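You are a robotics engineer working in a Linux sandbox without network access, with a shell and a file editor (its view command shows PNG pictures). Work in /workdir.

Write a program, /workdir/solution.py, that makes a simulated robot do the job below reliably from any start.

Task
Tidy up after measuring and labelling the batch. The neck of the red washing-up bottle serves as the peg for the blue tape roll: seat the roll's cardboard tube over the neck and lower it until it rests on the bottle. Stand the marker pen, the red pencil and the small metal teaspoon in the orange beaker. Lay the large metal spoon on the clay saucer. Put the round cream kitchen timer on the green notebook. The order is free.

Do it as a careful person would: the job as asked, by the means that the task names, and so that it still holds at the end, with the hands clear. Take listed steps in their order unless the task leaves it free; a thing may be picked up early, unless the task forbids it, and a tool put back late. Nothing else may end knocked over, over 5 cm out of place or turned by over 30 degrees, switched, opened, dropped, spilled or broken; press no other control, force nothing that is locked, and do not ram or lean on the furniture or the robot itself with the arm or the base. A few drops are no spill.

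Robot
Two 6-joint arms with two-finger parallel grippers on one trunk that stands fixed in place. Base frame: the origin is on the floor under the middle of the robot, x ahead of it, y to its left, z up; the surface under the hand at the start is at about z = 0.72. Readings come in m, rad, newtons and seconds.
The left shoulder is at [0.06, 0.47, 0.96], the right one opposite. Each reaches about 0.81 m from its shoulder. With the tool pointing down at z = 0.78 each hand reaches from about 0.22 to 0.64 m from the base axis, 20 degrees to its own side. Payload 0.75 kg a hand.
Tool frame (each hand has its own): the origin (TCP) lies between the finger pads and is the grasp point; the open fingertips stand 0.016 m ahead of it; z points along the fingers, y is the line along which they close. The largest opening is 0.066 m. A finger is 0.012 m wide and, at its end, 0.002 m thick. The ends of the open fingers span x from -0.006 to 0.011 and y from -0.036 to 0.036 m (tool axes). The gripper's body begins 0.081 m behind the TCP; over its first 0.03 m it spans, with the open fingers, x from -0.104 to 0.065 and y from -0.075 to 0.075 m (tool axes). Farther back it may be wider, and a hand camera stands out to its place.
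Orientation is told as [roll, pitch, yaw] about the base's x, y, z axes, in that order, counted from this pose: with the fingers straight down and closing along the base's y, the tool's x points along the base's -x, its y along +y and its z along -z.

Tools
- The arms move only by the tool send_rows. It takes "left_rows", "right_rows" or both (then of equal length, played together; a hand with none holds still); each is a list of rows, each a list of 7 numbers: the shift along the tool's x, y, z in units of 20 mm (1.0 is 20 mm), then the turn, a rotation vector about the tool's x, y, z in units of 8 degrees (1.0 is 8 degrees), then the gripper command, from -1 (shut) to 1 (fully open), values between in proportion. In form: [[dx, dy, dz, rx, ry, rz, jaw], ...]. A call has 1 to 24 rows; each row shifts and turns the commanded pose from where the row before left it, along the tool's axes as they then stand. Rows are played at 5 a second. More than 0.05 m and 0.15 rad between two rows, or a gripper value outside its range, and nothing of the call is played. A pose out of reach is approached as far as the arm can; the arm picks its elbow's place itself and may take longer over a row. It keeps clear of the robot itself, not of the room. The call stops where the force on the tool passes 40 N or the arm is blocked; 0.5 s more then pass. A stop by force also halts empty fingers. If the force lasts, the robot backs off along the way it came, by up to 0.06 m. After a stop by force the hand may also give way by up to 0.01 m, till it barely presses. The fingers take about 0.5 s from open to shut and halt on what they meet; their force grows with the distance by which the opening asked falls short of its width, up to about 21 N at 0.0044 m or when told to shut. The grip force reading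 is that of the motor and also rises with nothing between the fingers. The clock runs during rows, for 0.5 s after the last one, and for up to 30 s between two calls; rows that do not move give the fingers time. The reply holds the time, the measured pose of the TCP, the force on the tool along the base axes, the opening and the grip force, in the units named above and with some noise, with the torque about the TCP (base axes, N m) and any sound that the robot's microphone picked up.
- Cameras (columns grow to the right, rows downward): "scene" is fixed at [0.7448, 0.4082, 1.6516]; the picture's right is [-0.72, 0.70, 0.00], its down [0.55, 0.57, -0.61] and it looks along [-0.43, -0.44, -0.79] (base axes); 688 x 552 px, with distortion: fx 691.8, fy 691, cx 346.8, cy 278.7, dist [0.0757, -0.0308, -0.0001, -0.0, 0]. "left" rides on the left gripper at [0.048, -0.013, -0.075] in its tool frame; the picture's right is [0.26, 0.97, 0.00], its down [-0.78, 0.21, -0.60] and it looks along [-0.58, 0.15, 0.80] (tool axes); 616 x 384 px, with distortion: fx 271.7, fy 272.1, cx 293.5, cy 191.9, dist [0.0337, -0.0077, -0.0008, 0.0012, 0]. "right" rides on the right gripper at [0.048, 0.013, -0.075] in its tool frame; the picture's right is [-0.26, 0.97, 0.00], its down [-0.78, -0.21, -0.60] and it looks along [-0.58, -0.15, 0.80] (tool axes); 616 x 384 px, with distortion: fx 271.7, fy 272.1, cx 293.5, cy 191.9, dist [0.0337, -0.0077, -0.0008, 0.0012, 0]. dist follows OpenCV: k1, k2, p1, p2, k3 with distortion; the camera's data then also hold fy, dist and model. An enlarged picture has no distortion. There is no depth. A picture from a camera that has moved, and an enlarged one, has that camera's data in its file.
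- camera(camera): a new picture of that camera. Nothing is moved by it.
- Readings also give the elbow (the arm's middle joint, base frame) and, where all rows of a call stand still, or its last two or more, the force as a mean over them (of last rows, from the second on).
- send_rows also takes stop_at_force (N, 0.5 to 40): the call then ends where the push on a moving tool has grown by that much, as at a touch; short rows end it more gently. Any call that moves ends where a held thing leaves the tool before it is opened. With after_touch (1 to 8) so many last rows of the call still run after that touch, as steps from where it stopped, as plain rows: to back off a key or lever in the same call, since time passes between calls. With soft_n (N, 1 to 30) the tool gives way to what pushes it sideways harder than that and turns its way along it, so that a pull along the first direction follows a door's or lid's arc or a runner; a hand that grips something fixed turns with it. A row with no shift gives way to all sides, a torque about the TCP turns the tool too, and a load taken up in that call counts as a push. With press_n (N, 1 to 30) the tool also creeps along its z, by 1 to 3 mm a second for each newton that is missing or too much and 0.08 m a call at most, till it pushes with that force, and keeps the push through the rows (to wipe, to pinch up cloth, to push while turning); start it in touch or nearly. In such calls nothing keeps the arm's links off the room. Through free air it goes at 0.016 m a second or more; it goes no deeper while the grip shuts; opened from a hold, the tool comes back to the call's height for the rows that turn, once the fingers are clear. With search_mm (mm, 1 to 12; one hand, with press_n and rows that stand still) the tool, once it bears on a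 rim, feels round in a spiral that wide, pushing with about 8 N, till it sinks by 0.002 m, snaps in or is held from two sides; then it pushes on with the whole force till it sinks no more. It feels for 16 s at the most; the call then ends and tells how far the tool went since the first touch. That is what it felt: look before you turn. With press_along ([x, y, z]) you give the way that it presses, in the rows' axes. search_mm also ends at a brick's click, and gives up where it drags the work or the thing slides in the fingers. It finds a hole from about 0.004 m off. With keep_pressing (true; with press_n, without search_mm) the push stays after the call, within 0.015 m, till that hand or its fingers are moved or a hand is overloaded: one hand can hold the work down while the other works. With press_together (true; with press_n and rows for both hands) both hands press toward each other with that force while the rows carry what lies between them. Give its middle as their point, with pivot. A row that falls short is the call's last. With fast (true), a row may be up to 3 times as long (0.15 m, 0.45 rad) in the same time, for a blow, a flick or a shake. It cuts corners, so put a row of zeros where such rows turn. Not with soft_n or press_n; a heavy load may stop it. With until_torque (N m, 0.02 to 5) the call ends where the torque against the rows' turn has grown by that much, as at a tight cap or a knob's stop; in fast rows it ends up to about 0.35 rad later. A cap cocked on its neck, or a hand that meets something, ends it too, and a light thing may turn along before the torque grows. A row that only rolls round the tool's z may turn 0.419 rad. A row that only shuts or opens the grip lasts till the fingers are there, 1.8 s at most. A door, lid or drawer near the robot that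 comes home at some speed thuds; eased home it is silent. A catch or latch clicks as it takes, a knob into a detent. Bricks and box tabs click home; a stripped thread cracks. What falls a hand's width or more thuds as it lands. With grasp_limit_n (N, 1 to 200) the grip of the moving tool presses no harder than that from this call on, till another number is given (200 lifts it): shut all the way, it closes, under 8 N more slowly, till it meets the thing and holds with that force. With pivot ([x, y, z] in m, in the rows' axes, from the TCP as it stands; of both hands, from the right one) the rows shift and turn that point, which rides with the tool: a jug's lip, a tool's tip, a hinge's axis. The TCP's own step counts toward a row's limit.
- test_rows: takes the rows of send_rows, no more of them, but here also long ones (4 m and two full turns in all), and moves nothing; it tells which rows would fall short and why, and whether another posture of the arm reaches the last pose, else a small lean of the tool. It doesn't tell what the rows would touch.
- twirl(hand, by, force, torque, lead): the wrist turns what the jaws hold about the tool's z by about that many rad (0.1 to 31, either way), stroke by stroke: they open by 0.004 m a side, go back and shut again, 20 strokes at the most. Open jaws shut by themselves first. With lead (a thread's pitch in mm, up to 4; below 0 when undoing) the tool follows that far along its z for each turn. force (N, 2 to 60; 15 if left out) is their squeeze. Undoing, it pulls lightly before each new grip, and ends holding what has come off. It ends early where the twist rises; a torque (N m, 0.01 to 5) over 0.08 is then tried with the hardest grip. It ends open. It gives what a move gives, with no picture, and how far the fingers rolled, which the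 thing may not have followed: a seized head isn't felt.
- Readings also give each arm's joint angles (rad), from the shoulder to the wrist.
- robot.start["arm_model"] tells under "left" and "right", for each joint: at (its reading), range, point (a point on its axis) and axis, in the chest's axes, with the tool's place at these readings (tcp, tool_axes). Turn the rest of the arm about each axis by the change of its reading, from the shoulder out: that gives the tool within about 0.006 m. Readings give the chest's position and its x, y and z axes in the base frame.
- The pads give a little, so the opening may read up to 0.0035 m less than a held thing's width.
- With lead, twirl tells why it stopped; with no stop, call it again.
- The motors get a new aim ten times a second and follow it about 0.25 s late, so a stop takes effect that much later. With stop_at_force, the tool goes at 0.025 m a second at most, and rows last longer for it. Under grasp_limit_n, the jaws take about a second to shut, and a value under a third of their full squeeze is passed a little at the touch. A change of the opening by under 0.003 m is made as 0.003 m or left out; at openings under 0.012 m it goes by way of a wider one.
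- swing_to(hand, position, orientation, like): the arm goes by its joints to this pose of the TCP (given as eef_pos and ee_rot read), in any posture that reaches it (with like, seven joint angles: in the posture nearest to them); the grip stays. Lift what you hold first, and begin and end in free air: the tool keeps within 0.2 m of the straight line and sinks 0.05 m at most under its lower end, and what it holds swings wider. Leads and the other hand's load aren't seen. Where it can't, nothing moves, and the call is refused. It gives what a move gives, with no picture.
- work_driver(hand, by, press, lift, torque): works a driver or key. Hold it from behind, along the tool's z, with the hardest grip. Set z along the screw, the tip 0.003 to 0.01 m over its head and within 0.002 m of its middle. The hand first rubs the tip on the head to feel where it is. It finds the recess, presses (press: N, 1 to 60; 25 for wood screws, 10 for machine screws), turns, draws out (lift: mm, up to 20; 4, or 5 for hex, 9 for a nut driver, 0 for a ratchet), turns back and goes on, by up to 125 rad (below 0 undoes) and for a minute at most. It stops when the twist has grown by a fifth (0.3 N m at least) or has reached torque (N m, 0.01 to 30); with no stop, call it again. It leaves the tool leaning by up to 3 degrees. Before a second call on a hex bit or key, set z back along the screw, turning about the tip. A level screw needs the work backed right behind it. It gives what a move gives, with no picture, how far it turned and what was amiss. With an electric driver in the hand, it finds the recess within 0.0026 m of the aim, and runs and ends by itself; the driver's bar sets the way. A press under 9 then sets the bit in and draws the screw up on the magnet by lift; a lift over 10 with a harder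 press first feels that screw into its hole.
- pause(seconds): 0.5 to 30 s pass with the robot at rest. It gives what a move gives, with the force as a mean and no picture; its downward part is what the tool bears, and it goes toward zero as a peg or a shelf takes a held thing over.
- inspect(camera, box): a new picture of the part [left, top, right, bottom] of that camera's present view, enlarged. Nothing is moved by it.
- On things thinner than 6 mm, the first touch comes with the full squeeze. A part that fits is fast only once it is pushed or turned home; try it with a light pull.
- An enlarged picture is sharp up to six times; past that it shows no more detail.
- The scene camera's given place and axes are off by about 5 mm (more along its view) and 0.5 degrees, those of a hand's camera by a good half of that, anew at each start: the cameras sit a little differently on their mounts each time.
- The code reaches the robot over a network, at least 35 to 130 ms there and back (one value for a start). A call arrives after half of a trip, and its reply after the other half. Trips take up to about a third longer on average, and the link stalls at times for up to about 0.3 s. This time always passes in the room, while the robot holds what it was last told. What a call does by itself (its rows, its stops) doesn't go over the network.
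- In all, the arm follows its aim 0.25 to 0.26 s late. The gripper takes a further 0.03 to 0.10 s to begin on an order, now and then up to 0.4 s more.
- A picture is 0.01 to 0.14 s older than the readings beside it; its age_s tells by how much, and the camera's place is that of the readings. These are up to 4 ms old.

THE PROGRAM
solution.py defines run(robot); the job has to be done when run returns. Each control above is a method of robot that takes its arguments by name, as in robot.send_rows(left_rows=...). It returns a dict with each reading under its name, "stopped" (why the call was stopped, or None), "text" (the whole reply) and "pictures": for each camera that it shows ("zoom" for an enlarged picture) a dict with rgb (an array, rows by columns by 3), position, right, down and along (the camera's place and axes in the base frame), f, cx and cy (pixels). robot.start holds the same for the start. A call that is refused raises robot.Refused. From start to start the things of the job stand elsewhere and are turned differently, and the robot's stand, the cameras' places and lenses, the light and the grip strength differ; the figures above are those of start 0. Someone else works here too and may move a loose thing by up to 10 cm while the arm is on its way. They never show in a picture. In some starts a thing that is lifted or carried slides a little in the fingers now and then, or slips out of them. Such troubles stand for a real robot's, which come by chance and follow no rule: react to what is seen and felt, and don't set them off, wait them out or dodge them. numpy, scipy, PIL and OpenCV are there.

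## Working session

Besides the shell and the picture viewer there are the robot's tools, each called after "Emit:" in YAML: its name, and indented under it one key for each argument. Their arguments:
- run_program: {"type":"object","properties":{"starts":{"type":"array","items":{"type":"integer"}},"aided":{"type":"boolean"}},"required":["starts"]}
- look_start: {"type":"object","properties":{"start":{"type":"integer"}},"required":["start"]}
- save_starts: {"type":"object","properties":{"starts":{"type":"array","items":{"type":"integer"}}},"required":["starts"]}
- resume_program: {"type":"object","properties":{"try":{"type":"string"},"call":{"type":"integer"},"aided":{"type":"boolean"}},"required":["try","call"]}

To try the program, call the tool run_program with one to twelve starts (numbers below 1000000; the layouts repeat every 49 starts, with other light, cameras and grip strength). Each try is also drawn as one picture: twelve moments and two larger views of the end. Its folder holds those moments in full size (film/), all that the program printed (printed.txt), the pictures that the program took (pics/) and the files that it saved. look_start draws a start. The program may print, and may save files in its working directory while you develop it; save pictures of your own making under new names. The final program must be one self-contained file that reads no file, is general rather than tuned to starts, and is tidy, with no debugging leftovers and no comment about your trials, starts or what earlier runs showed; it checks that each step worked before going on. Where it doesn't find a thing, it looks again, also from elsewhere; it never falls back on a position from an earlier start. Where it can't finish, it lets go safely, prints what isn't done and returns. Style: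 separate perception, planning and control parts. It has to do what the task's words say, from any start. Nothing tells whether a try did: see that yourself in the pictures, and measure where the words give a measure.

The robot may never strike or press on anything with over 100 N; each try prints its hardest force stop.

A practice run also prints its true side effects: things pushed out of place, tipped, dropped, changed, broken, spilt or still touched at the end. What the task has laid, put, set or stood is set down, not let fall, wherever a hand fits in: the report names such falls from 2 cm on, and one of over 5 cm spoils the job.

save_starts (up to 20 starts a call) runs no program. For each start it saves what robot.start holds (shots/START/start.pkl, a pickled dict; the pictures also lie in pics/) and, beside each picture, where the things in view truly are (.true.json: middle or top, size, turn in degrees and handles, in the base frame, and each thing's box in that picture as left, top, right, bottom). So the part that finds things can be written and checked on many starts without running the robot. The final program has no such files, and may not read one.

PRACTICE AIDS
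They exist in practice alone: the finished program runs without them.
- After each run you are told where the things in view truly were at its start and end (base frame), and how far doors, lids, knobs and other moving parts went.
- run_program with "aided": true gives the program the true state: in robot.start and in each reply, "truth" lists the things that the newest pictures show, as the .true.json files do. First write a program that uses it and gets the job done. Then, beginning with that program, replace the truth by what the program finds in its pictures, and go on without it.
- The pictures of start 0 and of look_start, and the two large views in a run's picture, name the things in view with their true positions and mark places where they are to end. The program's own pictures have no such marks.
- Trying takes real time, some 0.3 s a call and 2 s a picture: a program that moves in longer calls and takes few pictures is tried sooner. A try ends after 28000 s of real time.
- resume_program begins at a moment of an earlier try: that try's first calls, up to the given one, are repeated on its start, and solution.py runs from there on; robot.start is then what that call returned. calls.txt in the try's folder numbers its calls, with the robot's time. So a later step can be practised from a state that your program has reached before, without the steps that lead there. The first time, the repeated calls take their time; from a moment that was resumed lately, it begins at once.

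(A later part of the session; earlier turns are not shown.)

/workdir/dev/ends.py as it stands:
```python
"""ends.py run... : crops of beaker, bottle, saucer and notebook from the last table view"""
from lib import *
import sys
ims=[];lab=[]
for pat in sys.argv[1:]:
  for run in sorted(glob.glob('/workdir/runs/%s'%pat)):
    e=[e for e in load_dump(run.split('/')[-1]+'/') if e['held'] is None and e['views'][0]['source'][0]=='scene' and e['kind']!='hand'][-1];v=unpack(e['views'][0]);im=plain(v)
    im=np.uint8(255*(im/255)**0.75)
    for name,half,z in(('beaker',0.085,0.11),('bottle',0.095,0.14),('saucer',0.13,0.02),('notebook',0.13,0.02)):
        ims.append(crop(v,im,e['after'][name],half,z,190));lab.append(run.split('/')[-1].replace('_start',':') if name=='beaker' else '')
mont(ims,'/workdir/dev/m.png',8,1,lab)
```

Emit:
run_program:
  starts: [151,152,153,154,155,156,157,158]
  aided: true

```text
start 151: the program ran to its end; ended at 551 s after 384 calls; force stops 0; side effects: none; picture: runs/050_start151/film.png
truly, at the start (base frame, m): kitchen timer middle [0.545, -0.234, 0.737], turned 29.0 degrees; notebook middle [0.363, -0.487, 0.726], turned -143.0 degrees; spoon middle [0.238, 0.041, 0.729], turned -68.0 degrees; plant saucer middle [0.428, 0.263, 0.734], turned 177.0 degrees; marker pen middle [0.446, -0.051, 0.729], turned -112.0 degrees; orange beaker middle [0.574, -0.027, 0.778], turned 64.0 degrees; pencil middle [0.309, -0.183, 0.724], turned 170.0 degrees; teaspoon middle [0.298, -0.262, 0.727], turned -18.0 degrees; masking tape middle [0.41, 0.115, 0.732], turned 0.0 degrees; washing-up liquid middle [0.632, 0.099, 0.832], turned -28.0 degrees; dial middle [0.545, -0.234, 0.768], turned to 0.0 degrees (shut 0.0,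 open 355.0); white bottle cap middle [0.731, -0.307, 1.099], turned -46.0 degrees
truly, at the end (base frame, m): kitchen timer middle [0.362, -0.486, 0.75], turned -53.0 degrees; notebook middle [0.363, -0.487, 0.726], turned -143.0 degrees; spoon middle [0.425, 0.303, 0.746], turned -85.0 degrees; plant saucer middle [0.428, 0.263, 0.734], turned 177.0 degrees; marker pen middle [0.574, -0.048, 0.79], turned -143.0 degrees; orange beaker middle [0.575, -0.027, 0.778], turned 64.0 degrees; pencil middle [0.556, -0.032, 0.799], turned 57.0 degrees; masking tape middle [0.632, 0.099, 0.861], turned -29.0 degrees; washing-up liquid middle [0.632, 0.099, 0.832], turned -28.0 degrees; dial middle [0.362, -0.486, 0.781], turned to 0.0 degrees (shut 0.0, open 355.0)
truly, parts that move: dial turns from 0 (shut) to 355 (open) degrees: 0 at the start, 0 to 0 on the way, 0 at the end
the marker is not where it was

start 152: the program ran to its end; ended at 528 s after 386 calls; force stops 0; side effects: none; picture: runs/050_start152/film.png
truly, at the start (base frame, m): kitchen timer middle [0.511, -0.165, 0.737], turned 36.0 degrees; notebook middle [0.358, -0.365, 0.726], turned -13.0 degrees; spoon middle [0.256, 0.264, 0.729], turned 101.0 degrees; plant saucer middle [0.401, 0.363, 0.734], turned 95.0 degrees; marker pen middle [0.426, 0.024, 0.729], turned -179.0 degrees; orange beaker middle [0.578, -0.016, 0.778], turned -177.0 degrees; pencil middle [0.261, -0.035, 0.724], turned -98.0 degrees; teaspoon middle [0.339, -0.096, 0.727], turned -94.0 degrees; masking tape middle [0.389, 0.153, 0.732], turned -159.0 degrees; washing-up liquid middle [0.666, 0.095, 0.832], turned -50.0 degrees; dial middle [0.511, -0.165, 0.768], turned to 0.0 degrees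 (shut 0.0, open 355.0)
truly, at the end (base frame, m): kitchen timer middle [0.361, -0.364, 0.75], turned -41.0 degrees; notebook middle [0.358, -0.365, 0.726], turned -13.0 degrees; spoon middle [0.388, 0.323, 0.746], turned 71.0 degrees; plant saucer middle [0.401, 0.363, 0.734], turned 95.0 degrees; marker pen middle [0.578, -0.034, 0.789], turned -142.0 degrees; orange beaker middle [0.579, -0.016, 0.778], turned -177.0 degrees; pencil middle [0.557, -0.022, 0.8], turned 69.0 degrees; teaspoon middle [0.585, -0.008, 0.787], turned -138.0 degrees; masking tape middle [0.664, 0.094, 0.86], turned 141.0 degrees; washing-up liquid middle [0.666, 0.095, 0.832], turned -50.0 degrees; dial middle [0.361, -0.364, 0.781], turned to 0.0 degrees (shut 0.0, open 355.0)
truly, parts that move: dial turns from 0 (shut) to 355 (open) degrees: 0 at the start, 0 to 0 on the way, 0 at the end
the teaspoon is not where it was

start 153: the program ran to its end; ended at 484 s after 360 calls; force stops 0; side effects: none; picture: runs/050_start153/film.png
truly, at the start (base frame, m): kitchen timer middle [0.488, -0.305, 0.737], turned -160.0 degrees; notebook middle [0.33, -0.403, 0.726], turned 169.0 degrees; spoon middle [0.236, 0.116, 0.729], turned 87.0 degrees; plant saucer middle [0.374, 0.26, 0.734], turned -174.0 degrees; marker pen middle [0.382, -0.076, 0.729], turned -179.0 degrees; orange beaker middle [0.558, -0.001, 0.778], turned 21.0 degrees; pencil middle [0.315, -0.026, 0.724], turned 180.0 degrees; teaspoon middle [0.316, -0.221, 0.727], turned 171.0 degrees; masking tape middle [0.355, 0.074, 0.732], turned 145.0 degrees; washing-up liquid middle [0.595, 0.147, 0.832], turned -101.0 degrees; dial middle [0.488, -0.305, 0.768], turned to 0.0 degrees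 (shut 0.0, open 355.0); white bottle cap middle [0.731, -0.307, 1.099], turned -46.0 degrees
truly, at the end (base frame, m): kitchen timer middle [0.328, -0.399, 0.75], turned 148.0 degrees; notebook middle [0.33, -0.403, 0.726], turned 169.0 degrees; spoon middle [0.332, 0.279, 0.747], turned -15.0 degrees; plant saucer middle [0.374, 0.26, 0.734], turned -174.0 degrees; marker pen middle [0.556, 0.006, 0.787], turned 61.0 degrees; orange beaker middle [0.558, -0.001, 0.778], turned 21.0 degrees; pencil middle [0.559, 0.002, 0.804], turned -100.0 degrees; teaspoon middle [0.571, 0.01, 0.789], turned -133.0 degrees; masking tape middle [0.596, 0.147, 0.861], turned -129.0 degrees; washing-up liquid middle [0.595, 0.147, 0.832], turned -101.0 degrees; dial middle [0.328, -0.399, 0.781], turned to 0.0 degrees (shut 0.0, open 355.0)
truly, parts that move: dial turns from 0 (shut) to 355 (open) degrees: 0 at the start, 0 to 0 on the way, 0 at the end

start 154: the program ran to its end; ended at 590 s after 436 calls; force stops 0; side effects: none; picture: runs/050_start154/film.png
truly, at the start (base frame, m): kitchen timer middle [0.536, -0.259, 0.737], turned -126.0 degrees; notebook middle [0.306, -0.359, 0.726], turned 88.0 degrees; spoon middle [0.241, 0.138, 0.729], turned -68.0 degrees; plant saucer middle [0.396, 0.258, 0.734], turned -88.0 degrees; marker pen middle [0.267, -0.052, 0.729], turned -145.0 degrees; orange beaker middle [0.491, -0.099, 0.778], turned 66.0 degrees; pencil middle [0.309, -0.158, 0.724], turned -2.0 degrees; teaspoon middle [0.388, -0.205, 0.727], turned 170.0 degrees; masking tape middle [0.389, 0.08, 0.732], turned -18.0 degrees; washing-up liquid middle [0.634, 0.097, 0.832], turned -15.0 degrees
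truly, at the end (base frame, m): kitchen timer middle [0.308, -0.355, 0.75], turned -38.0 degrees; notebook middle [0.306, -0.359, 0.726], turned 88.0 degrees; spoon middle [0.355, 0.257, 0.746], turned 2.0 degrees; plant saucer middle [0.396, 0.258, 0.734], turned -88.0 degrees; marker pen middle [0.47, -0.094, 0.791], turned -27.0 degrees; orange beaker middle [0.491, -0.098, 0.778], turned 66.0 degrees; pencil middle [0.503, -0.112, 0.8], turned -88.0 degrees; teaspoon middle [0.492, -0.087, 0.787], turned -88.0 degrees; masking tape middle [0.633, 0.095, 0.86], turned -93.0 degrees; washing-up liquid middle [0.634, 0.096, 0.833], turned -14.0 degrees; dial middle [0.308, -0.355, 0.781], turned to 0.0 degrees (shut 0.0, open 355.0)
truly, parts that move: dial turns from 0 (shut) to 355 (open) degrees: 0 at the start, 0 to 0 on the way, 0 at the end
the spoon is not where it was
the right arm was stopped: stopped in row 3 (right hand): the held thing left the tool; the commanded pose is now the measured one

start 155: the program ran to its end; ended at 629 s after 442 calls; force stops 0; side effects: none; picture: runs/050_start155/film.png
truly, at the start (base frame, m): kitchen timer middle [0.472, -0.186, 0.737], turned -175.0 degrees; notebook middle [0.345, -0.325, 0.726], turned -88.0 degrees; spoon middle [0.26, 0.18, 0.729], turned -90.0 degrees; plant saucer middle [0.376, 0.35, 0.734], turned 89.0 degrees; marker pen middle [0.367, 0.074, 0.729], turned -10.0 degrees; orange beaker middle [0.552, 0.028, 0.778], turned -1.0 degrees; pencil middle [0.372, -0.073, 0.724], turned 93.0 degrees; teaspoon middle [0.474, -0.092, 0.727], turned 155.0 degrees; masking tape middle [0.4, 0.173, 0.732], turned -180.0 degrees; washing-up liquid middle [0.5,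 0.183, 0.832], turned 90.0 degrees; dial middle [0.472, -0.186, 0.768], turned to 0.0 degrees (shut 0.0, open 355.0)
truly, at the end (base frame, m): kitchen timer middle [0.348, -0.325, 0.75], turned 126.0 degrees; notebook middle [0.345, -0.325, 0.726], turned -88.0 degrees; spoon middle [0.359, 0.383, 0.747], turned -61.0 degrees; plant saucer middle [0.376, 0.35, 0.734], turned 89.0 degrees; marker pen middle [0.548, 0.049, 0.791], turned 3.0 degrees; orange beaker middle [0.553, 0.029, 0.778], turned -1.0 degrees; pencil middle [0.541, 0.02, 0.798], turned 10.0 degrees; teaspoon middle [0.562, 0.038, 0.787], turned -131.0 degrees; masking tape middle [0.498, 0.183, 0.861], turned -162.0 degrees; washing-up liquid middle [0.5, 0.183, 0.832], turned 90.0 degrees; dial middle [0.348, -0.325, 0.781], turned to 0.0 degrees (shut 0.0, open 355.0)
truly, parts that move: dial turns from 0 (shut) to 355 (open) degrees: 0 at the start, 0 to 0 on the way, 0 at the end
the left arm was stopped: stopped in row 2 (left hand): the held thing left the tool; the commanded pose is now the measured one
the spoon is not where it was

start 156: the program ran to its end; ended at 511 s after 394 calls; force stops 0; side effects: none; picture: runs/050_start156/film.png
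truly, at the start (base frame, m): kitchen timer middle [0.518, -0.261, 0.737], turned 58.0 degrees; notebook middle [0.329, -0.341, 0.726], turned 84.0 degrees; spoon middle [0.261, 0.268, 0.729], turned -92.0 degrees; plant saucer middle [0.468, 0.358, 0.734], turned -101.0 degrees; marker pen middle [0.366, 0.063, 0.729], turned 2.0 degrees; orange beaker middle [0.644, 0.067, 0.778], turned 40.0 degrees; pencil middle [0.366, -0.077, 0.724], turned 28.0 degrees; teaspoon middle [0.262, -0.186, 0.727], turned -145.0 degrees; masking tape middle [0.428, 0.187, 0.732], turned 91.0 degrees; washing-up liquid middle [0.631, 0.211, 0.832], turned -74.0 degrees; dial middle [0.518, -0.261, 0.768], turned to 0.0 degrees (shut 0.0, open 355.0)
truly, at the end (base frame, m): kitchen timer middle [0.329, -0.336, 0.75], turned 7.0 degrees; notebook middle [0.329, -0.341, 0.726], turned 84.0 degrees; spoon middle [0.437, 0.383, 0.746], turned -36.0 degrees; plant saucer middle [0.468, 0.358, 0.734], turned -101.0 degrees; marker pen middle [0.655, 0.057, 0.79], turned 100.0 degrees; orange beaker middle [0.644, 0.067, 0.778], turned 40.0 degrees; pencil middle [0.643, 0.053, 0.798], turned 105.0 degrees; teaspoon middle [0.625, 0.046, 0.791], turned 42.0 degrees; masking tape middle [0.63, 0.212, 0.86], turned 73.0 degrees; washing-up liquid middle [0.631, 0.211, 0.832], turned -74.0 degrees; dial middle [0.329, -0.336, 0.781], turned to 0.3 degrees (shut 0.0, open 355.0)
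truly, parts that move: dial turns from 0 (shut) to 355 (open) degrees: 0 at the start, 0 to 0.3 on the way, 0.3 at the end

start 157: the program ran to its end; ended at 483 s after 366 calls; force stops 0; side effects: none; picture: runs/050_start157/film.png
truly, at the start (base frame, m): kitchen timer middle [0.505, -0.226, 0.737], turned -164.0 degrees; notebook middle [0.395, -0.409, 0.726], turned -91.0 degrees; spoon middle [0.243, 0.15, 0.729], turned 105.0 degrees; plant saucer middle [0.432, 0.208, 0.734], turned 88.0 degrees; marker pen middle [0.359, -0.058, 0.729], turned -6.0 degrees; orange beaker middle [0.616, -0.092, 0.778], turned -150.0 degrees; pencil middle [0.338, -0.123, 0.724], turned -164.0 degrees; teaspoon middle [0.345, -0.239, 0.727], turned -6.0 degrees; masking tape middle [0.384, 0.056, 0.732], turned -85.0 degrees; washing-up liquid middle [0.601, 0.129, 0.832], turned 7.0 degrees; dial middle [0.505, -0.226, 0.768], turned to 0.0 degrees (shut 0.0, open 355.0)
truly, at the end (base frame, m): kitchen timer middle [0.393, -0.409, 0.75], turned 130.0 degrees; notebook middle [0.395, -0.409, 0.726], turned -91.0 degrees; spoon middle [0.413, 0.175, 0.746], turned 58.0 degrees; plant saucer middle [0.432, 0.208, 0.734], turned 88.0 degrees; marker pen middle [0.623, -0.1, 0.787], turned -173.0 degrees; orange beaker middle [0.617, -0.092, 0.778], turned -150.0 degrees; pencil middle [0.627, -0.084, 0.8], turned 177.0 degrees; teaspoon middle [0.631, -0.085, 0.788], turned -149.0 degrees; masking tape middle [0.601, 0.129, 0.861], turned -127.0 degrees; washing-up liquid middle [0.601, 0.129, 0.832], turned 7.0 degrees; dial middle [0.393, -0.409, 0.781], turned to 0.0 degrees (shut 0.0, open 355.0)
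truly, parts that move: dial turns from 0 (shut) to 355 (open) degrees: 0 at the start, 0 to 0 on the way, 0 at the end

start 158: the program ran to its end; ended at 551 s after 377 calls; force stops 0; side effects: none; picture: runs/050_start158/film.png
truly, at the start (base frame, m): kitchen timer middle [0.542, -0.121, 0.737], turned 146.0 degrees; notebook middle [0.384, -0.361, 0.726], turned 103.0 degrees; spoon middle [0.239, 0.16, 0.729], turned 80.0 degrees; plant saucer middle [0.398, 0.338, 0.734], turned -176.0 degrees; marker pen middle [0.36, 0.044, 0.729], turned -157.0 degrees; orange beaker middle [0.509, 0.033, 0.778], turned -6.0 degrees; pencil middle [0.28, -0.026, 0.724], turned 5.0 degrees; teaspoon middle [0.308, -0.104, 0.727], turned 173.0 degrees; masking tape middle [0.385, 0.169, 0.732], turned -156.0 degrees; washing-up liquid middle [0.568, 0.19, 0.832], turned -119.0 degrees; dial middle [0.542, -0.121, 0.768], turned to 0.0 degrees (shut 0.0, open 355.0)
truly, at the end (base frame, m): kitchen timer middle [0.385, -0.357, 0.75], turned 42.0 degrees; notebook middle [0.384, -0.361, 0.726], turned 103.0 degrees; spoon middle [0.396, 0.299, 0.747], turned 91.0 degrees; plant saucer middle [0.398, 0.338, 0.734], turned -176.0 degrees; marker pen middle [0.528, 0.032, 0.791], turned 15.0 degrees; orange beaker middle [0.509, 0.033, 0.778], turned -6.0 degrees; pencil middle [0.505, 0.051, 0.8], turned 67.0 degrees; teaspoon middle [0.516, 0.047, 0.788], turned -130.0 degrees; masking tape middle [0.569, 0.189, 0.861], turned 160.0 degrees; washing-up liquid middle [0.568, 0.19, 0.832], turned -120.0 degrees; dial middle [0.385, -0.357, 0.781], turned to 0.0 degrees (shut 0.0, open 355.0)
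truly, parts that move: dial turns from 0 (shut) to 355 (open) degrees: 0 at the start, 0 to 0 on the way, 0 at the end
the spoon is not where it was
```

```bash
cd /workdir/runs; grep -A8 "PLAN teaspoon" 050_start151/log.txt | cut -c1-160; grep -h "likeness\|SOUND\|Traceback" 050*/log.txt | cut -c1-160; cd ../dev; python ends.py '050_*'
```

```text
 437 PLAN teaspoon  right 0.8 [0.42 0.4  0.34]
 451   #18 track teaspoon here 0.84/2.1 other 0.85 by 1 at 298,-263,0 yaw -18 moved 0.5  
 457    shut call 220 w 8.2 tcp 254,-246,16
 460    take call 221 w 8.2 true 298,-260,59 yaw -18.0 tilt 1 
 474   #19 in hand 0.94 resid -1,1,1 tilt+0 -> shift 2,-1,0 swing -1 resid -1,0,-1 tilt+1
 475   #19 track beaker here 0.87/0.3 other 0.87 by 0 at 573,-28,0 yaw 0 moved 0.5  
 492    lower 0/5 -1/7 -2/7 -1/7 miss -2,0,-1
 498    set_down call 239 w  true 585,-19,67 yaw -147.0 tilt 67 thought 584,-21,69
 521 PLAN marker  right 2.2 [0.67 0.59 0.16]
 237    likeness 0.73 true 545,-233,64 yaw 29.0 tilt 0
 236    likeness 0.70 true 510,-165,64 yaw 36.0 tilt 0
 249    likeness 0.81 true 490,-301,67 yaw -159.0 tilt 1
 242    likeness 0.90 true 536,-259,63 yaw -126.0 tilt 1
 232    likeness 0.74 true 473,-185,63 yaw -174.0 tilt 0
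 246    likeness 0.66 true 518,-261,65 yaw 57.0 tilt 1
 222    likeness 0.80 true 505,-225,65 yaw -164.0 tilt 0
 238    likeness 0.67 true 541,-124,62 yaw 145.0 tilt 1
```

View /workdir/dev/m.png

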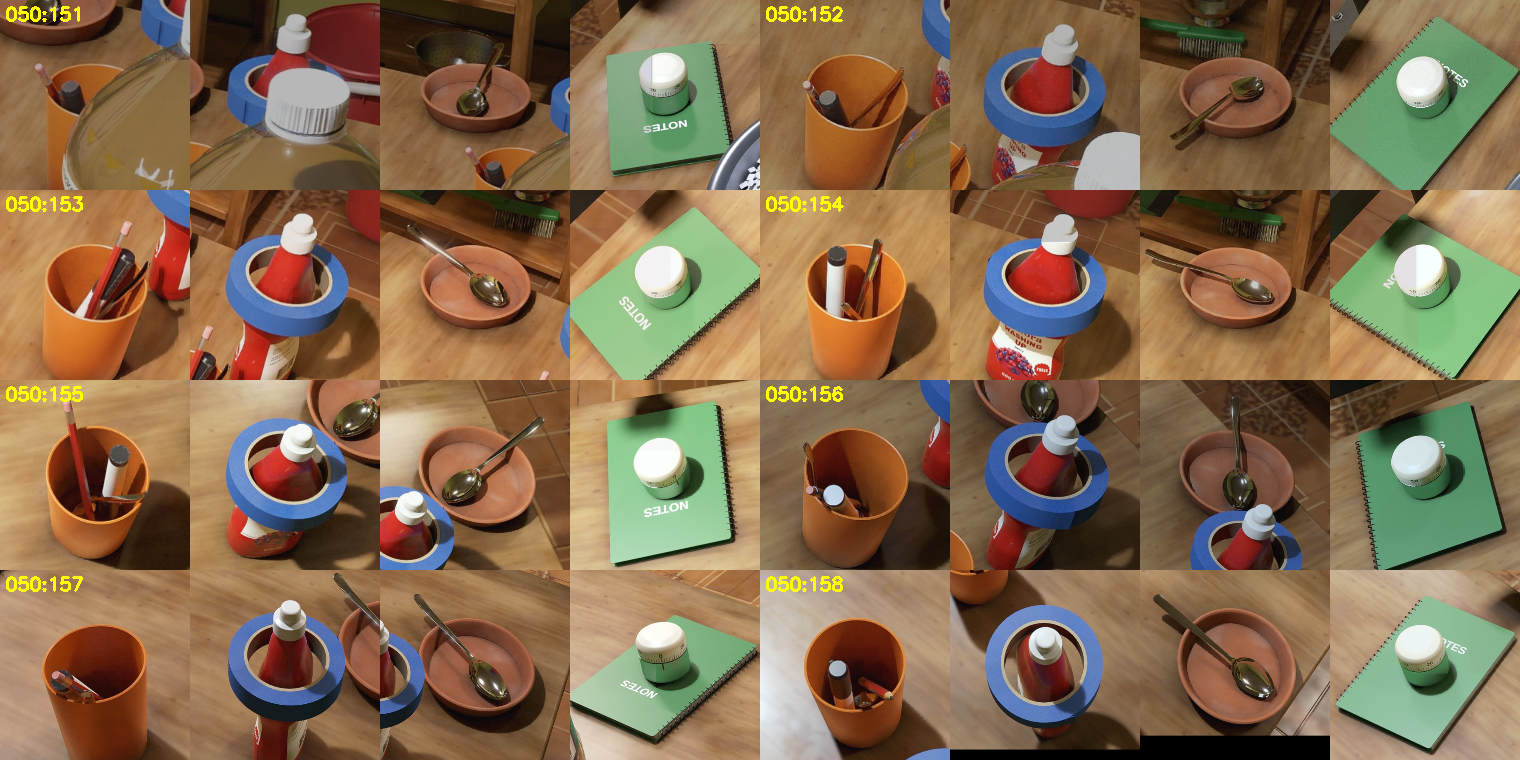

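```bash
cd /workdir && cp -r src dev/src_before_tidy && awk 'length>120 {print FILENAME":"FNR": "$0}' src/*.py
```

```text
src/p0_head.py:1: """Tidy the table: tape roll on the bottle, pens and teaspoon in the beaker, spoon on the saucer, timer on the notebook."""
src/p2_view.py:132:                               canvas.shape[1::-1], np.zeros(canvas.shape, np.uint8), cv2.INTER_LINEAR, cv2.BORDER_TRANSPARENT)
src/p2_view.py:138:     return dict(pictures[0], rgb=np.uint8(np.ceil(np.minimum(canvas, 255, out=canvas), out=canvas)), cx=centre[0], cy=centre[1])
src/p2_view.py:157:     """At which points a scene view differs from an earlier one by more than a soft shadow, and which of them both show."""
src/p2_view.py:164:     return (apart > 0.45 * together + 0.002)[tuple(np.int32((feet - low) / 0.001).T)], view.sees(points) & earlier.sees(points)
src/p2_view.py:168:     """How well (-1 to 1) a hand's view agrees with an earlier one, where that showed a solid with these outer points."""
src/p2_view.py:222:         return (apply(inverse(view.T), np.reshape(own, (-1, 3))), apply(inverse(self.camera), np.reshape(other, (-1, 3))))
src/p2_view.py:227:         cover = cv2.fillConvexPoly(np.zeros(self.seen.shape, np.uint8), cv2.convexHull(np.ascontiguousarray(cells[:, [1, 0]], np.int32)), 1)
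src/p2_view.py:331:             for n, (T, slope, (_, _, own, other)) in enumerate(zip(self.camera(side, q), self.camera_slope(side, q), mine)):
src/p3_find.py:44:     return np.vstack([edges(np.outer(z, UP), UP * way, tint, radius=radius, span=np.multiply.outer(span, EX), slack=slack)
src/p3_find.py:96:     outline += [edges(np.outer(np.linspace(-0.002, 0.002, 5), EY) + [-0.0945 * scale, 0, 0.002], -EY, METAL, slack=slack)
src/p3_find.py:102:     return Shape(np.vstack(outline), spot(bowl, 0.017 * scale, 0.034 * scale, METAL, 12), solids, bowl[0], 2 * np.pi, balls)
src/p3_find.py:114:         band(z, 0.008, DARK, way, 8, crease=True), border(circle(8) * 0.008 + UP * z, UP * way, circle(8), DARK, crease=True))]
src/p3_find.py:116:         flanks(np.linspace(-0.055, 0.014, 10), 0.0087, PALE), flanks(np.r_[-0.064, np.linspace(0.022, 0.062, 7)], 0.0093, DARK),
src/p3_find.py:122:         flanks(np.linspace(-0.06, 0.069, 16), 0.00375, RED), band(-0.063, 0.0035, RED, -1, 8), band(0.0725, 0.0035, RED, 1, 8),
src/p3_find.py:123:         flanks(np.linspace(-0.084, -0.079, 3), 0.0035, colour(PALE[0], RED[0])), band(-0.077, 0.0035, RED, 1, 8)], 0.005, RED)
src/p3_find.py:142:     return Shape(np.vstack(sides), spot(UP * 0.013, 0.066, 0.135, GREEN, 24), [prism((0, 0), 0, 0.013, 0.003, half=half)], turns=np.pi)
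src/p3_find.py:169:              spot(UP * 0.06, 0.015, 0.042, BRIGHT, 16), flanks([0.01, 0.02, 0.03, 0.04, 0.045, 0.05], 0.0305, colour(BRIGHT[0], DARK[0])),
src/p3_find.py:174:             [rim(0.025, 0.056, BLUE, 32, crease=True), rim(0.025, 0.041, -BLUE, 32), flanks([0.006, 0.019], 0.056, BLUE),
src/p3_find.py:179:             [rim(0.026, 0.075, CLAY, 48), rim(0.026, 0.075, CLAY, 24, slack=0.012), rim(0.006, 0.06, DUSTY, 24, crease=True)],
src/p3_find.py:217:     rise = 2.5 * (norm(step) - 0.1) if view.any_colour else np.maximum(*(along_each(step, elements[:, k]) for k in (2, 3)))
src/p3_find.py:330:     moves = np.vstack([np.c_[np.zeros((3, 3)), axes * [[1], [0.5], [1]]], np.r_[axes[1], np.cross(centre, axes[1])] / (2 * shape.width)])
src/p3_find.py:333:         swing, across, along = combinations(np.arange(-0.72, 0.73, 0.03), np.arange(-0.006, 0.007, 0.003), np.arange(-0.018, 0.019, 0.003))
src/p3_world.py:49:         """The views without what other things hide. A host that the thing rests on, or is about to, hides nothing of it."""
src/p3_world.py:65:         self.witnesses[name] = views[:1] + [view for view in views[1:] if judge(self.shapes[name], [view], T).shown > 0.1][:10]
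src/p3_world.py:80:         """The share of the edges of a thing at pose T that look different in a scene view since the thing was last seen."""
src/p3_world.py:93:         keep = (distance_to(others, points) > 0.6 * shape.solids[-1][5]) & np.any([view.sees(points) for view in views], 0)
src/p3_world.py:151:         spots = self.plausible(name, views, raster(*shape.region, 0.008 if name in BYSTANDERS else 0.004).reshape(-1, 3))
src/p3_world.py:169:             best = strongest(polish(shape, open_views, T, level_moves(shape, T), 0.006) for T in self.poses[host] @ self.rests[name])
src/p4_space.py:41:         """The least gap of the arm, the hand and its load. At a grasp, the fingertips and the load may be at the table."""
src/p4_space.py:59:             postures.append(self.model.solve_near(shift(np.outer(up, UP)) @ self.model.forward(q) @ shift(np.outer(-back, UP)), q))
src/p4_space.py:120:     """Postures well clear of everything, and how sharply (0 to 1) the hand's camera sees the target points from each."""
src/p5_plan.py:62:         """The poses in which the thing may come to rest, the likeliest first, when let go at pose T in the host's frame."""
src/p5_plan.py:97:         feet = early * entry[:, None] + (1 - early) * (foot + np.outer(BEAKER_FLOOR + spread(g[:, 8], 0.006, 0.014), UP))[:, None]
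src/p5_plan.py:108:         to_rim = np.sqrt(max((foot @ toward) ** 2 + (0.0415 - self.radius) ** 2 - norm(foot[:2]) ** 2, 0)) - foot @ toward
src/p5_plan.py:141:     """Taken by its wall, with the fingers leaning well past the cap, and lowered over the bottle's neck onto the shoulder."""
src/p5_plan.py:193:         StandStick("teaspoon", "beaker", 0.024, (EMPTY, 0.012), 0.02, 0.07, 0.002, 0.012, (0.016, 0.03), 0.1, False, 0.003),
src/p5_plan.py:194:         StandStick("marker", "beaker", 0.034, (0.013, 0.023), 0.03, 0.0675, 0.009, 0.009, (0.012, 0.026), 0.35, True, 0.0),
src/p5_plan.py:195:         StandStick("pencil", "beaker", 0.024, (0.003, 0.011), 0.02, 0.086, 0.00375, 0.004, (0.018, 0.055), 0.16, True, 0.003)]
src/p5_plan.py:249:             taking, strain = self.stroke(shift(np.stack([back, back / 2, 0 * back, UP * 0.05 + 0 * back], 1)) @ tool[:, None])
src/p5_plan.py:250:             cost = cost + strain + sum(1.5 * np.exp(-np.square((holds - bad)[:, :3] / [0.25, 0.25, 0.25, 0.025]).sum((1, 2)))
src/p5_plan.py:263:         gaps = [hand.clearance(setting[chosen], at_table=self.goal is not None).min(1), hand.gap(load[:, :-1]).min(1) + 0.003,
src/p5_plan.py:304:     poses = pose(turn(2, chance.uniform(-np.pi, np.pi, 400)), chance.uniform([0.3, -0.25, TABLE], [0.52, 0.25, TABLE], (400, 3)))
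src/p6_ctrl.py:65:         return self.bias + self.DROOP_BY_LOAD * loads + np.outer([1, -1], self.FRICTION + self.FRICTION_BY_LOAD * np.abs(loads))
src/p6_ctrl.py:73:             if max(norm(twists[:, :3]).max() / 0.145, norm(twists[:, 3:]).max() / 0.048, np.abs(aims[1] - start).max() / 0.2) < 1:
src/p6_ctrl.py:98:         """Correct the last millimetres toward a pose, asking less with each try. Its position counts more than its turn."""
src/p6_ctrl.py:124:         """After the arm was stopped or held back, the robot's aim is not known exactly; a swing on the spot sets it anew."""
src/p6_ctrl.py:129:         self.rig.call("swing_to", hand=self.side, position=T[:3, 3].tolist(), orientation=turned.tolist(), like=joints.tolist())
src/p7_job.py:108:         """Look from several sides at those of these things that are little known, and sweep the table for missing ones."""
src/p7_job.py:129:         points = np.vstack([before[:3, 3] + circle(12) * 0.15, corners_of(world.solids(name)), arm.pose[:3, 3] + UP * 0.04])
src/p7_job.py:242:             world.suppose_on(chore.thing, chore.host, chore.rests(inverse(world.poses[chore.host]) @ arm.pose @ self.hold))
src/p7_job.py:263:         """What is still in the grip goes to its host by another way, or else back onto the table. Then the hand lets go."""
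```

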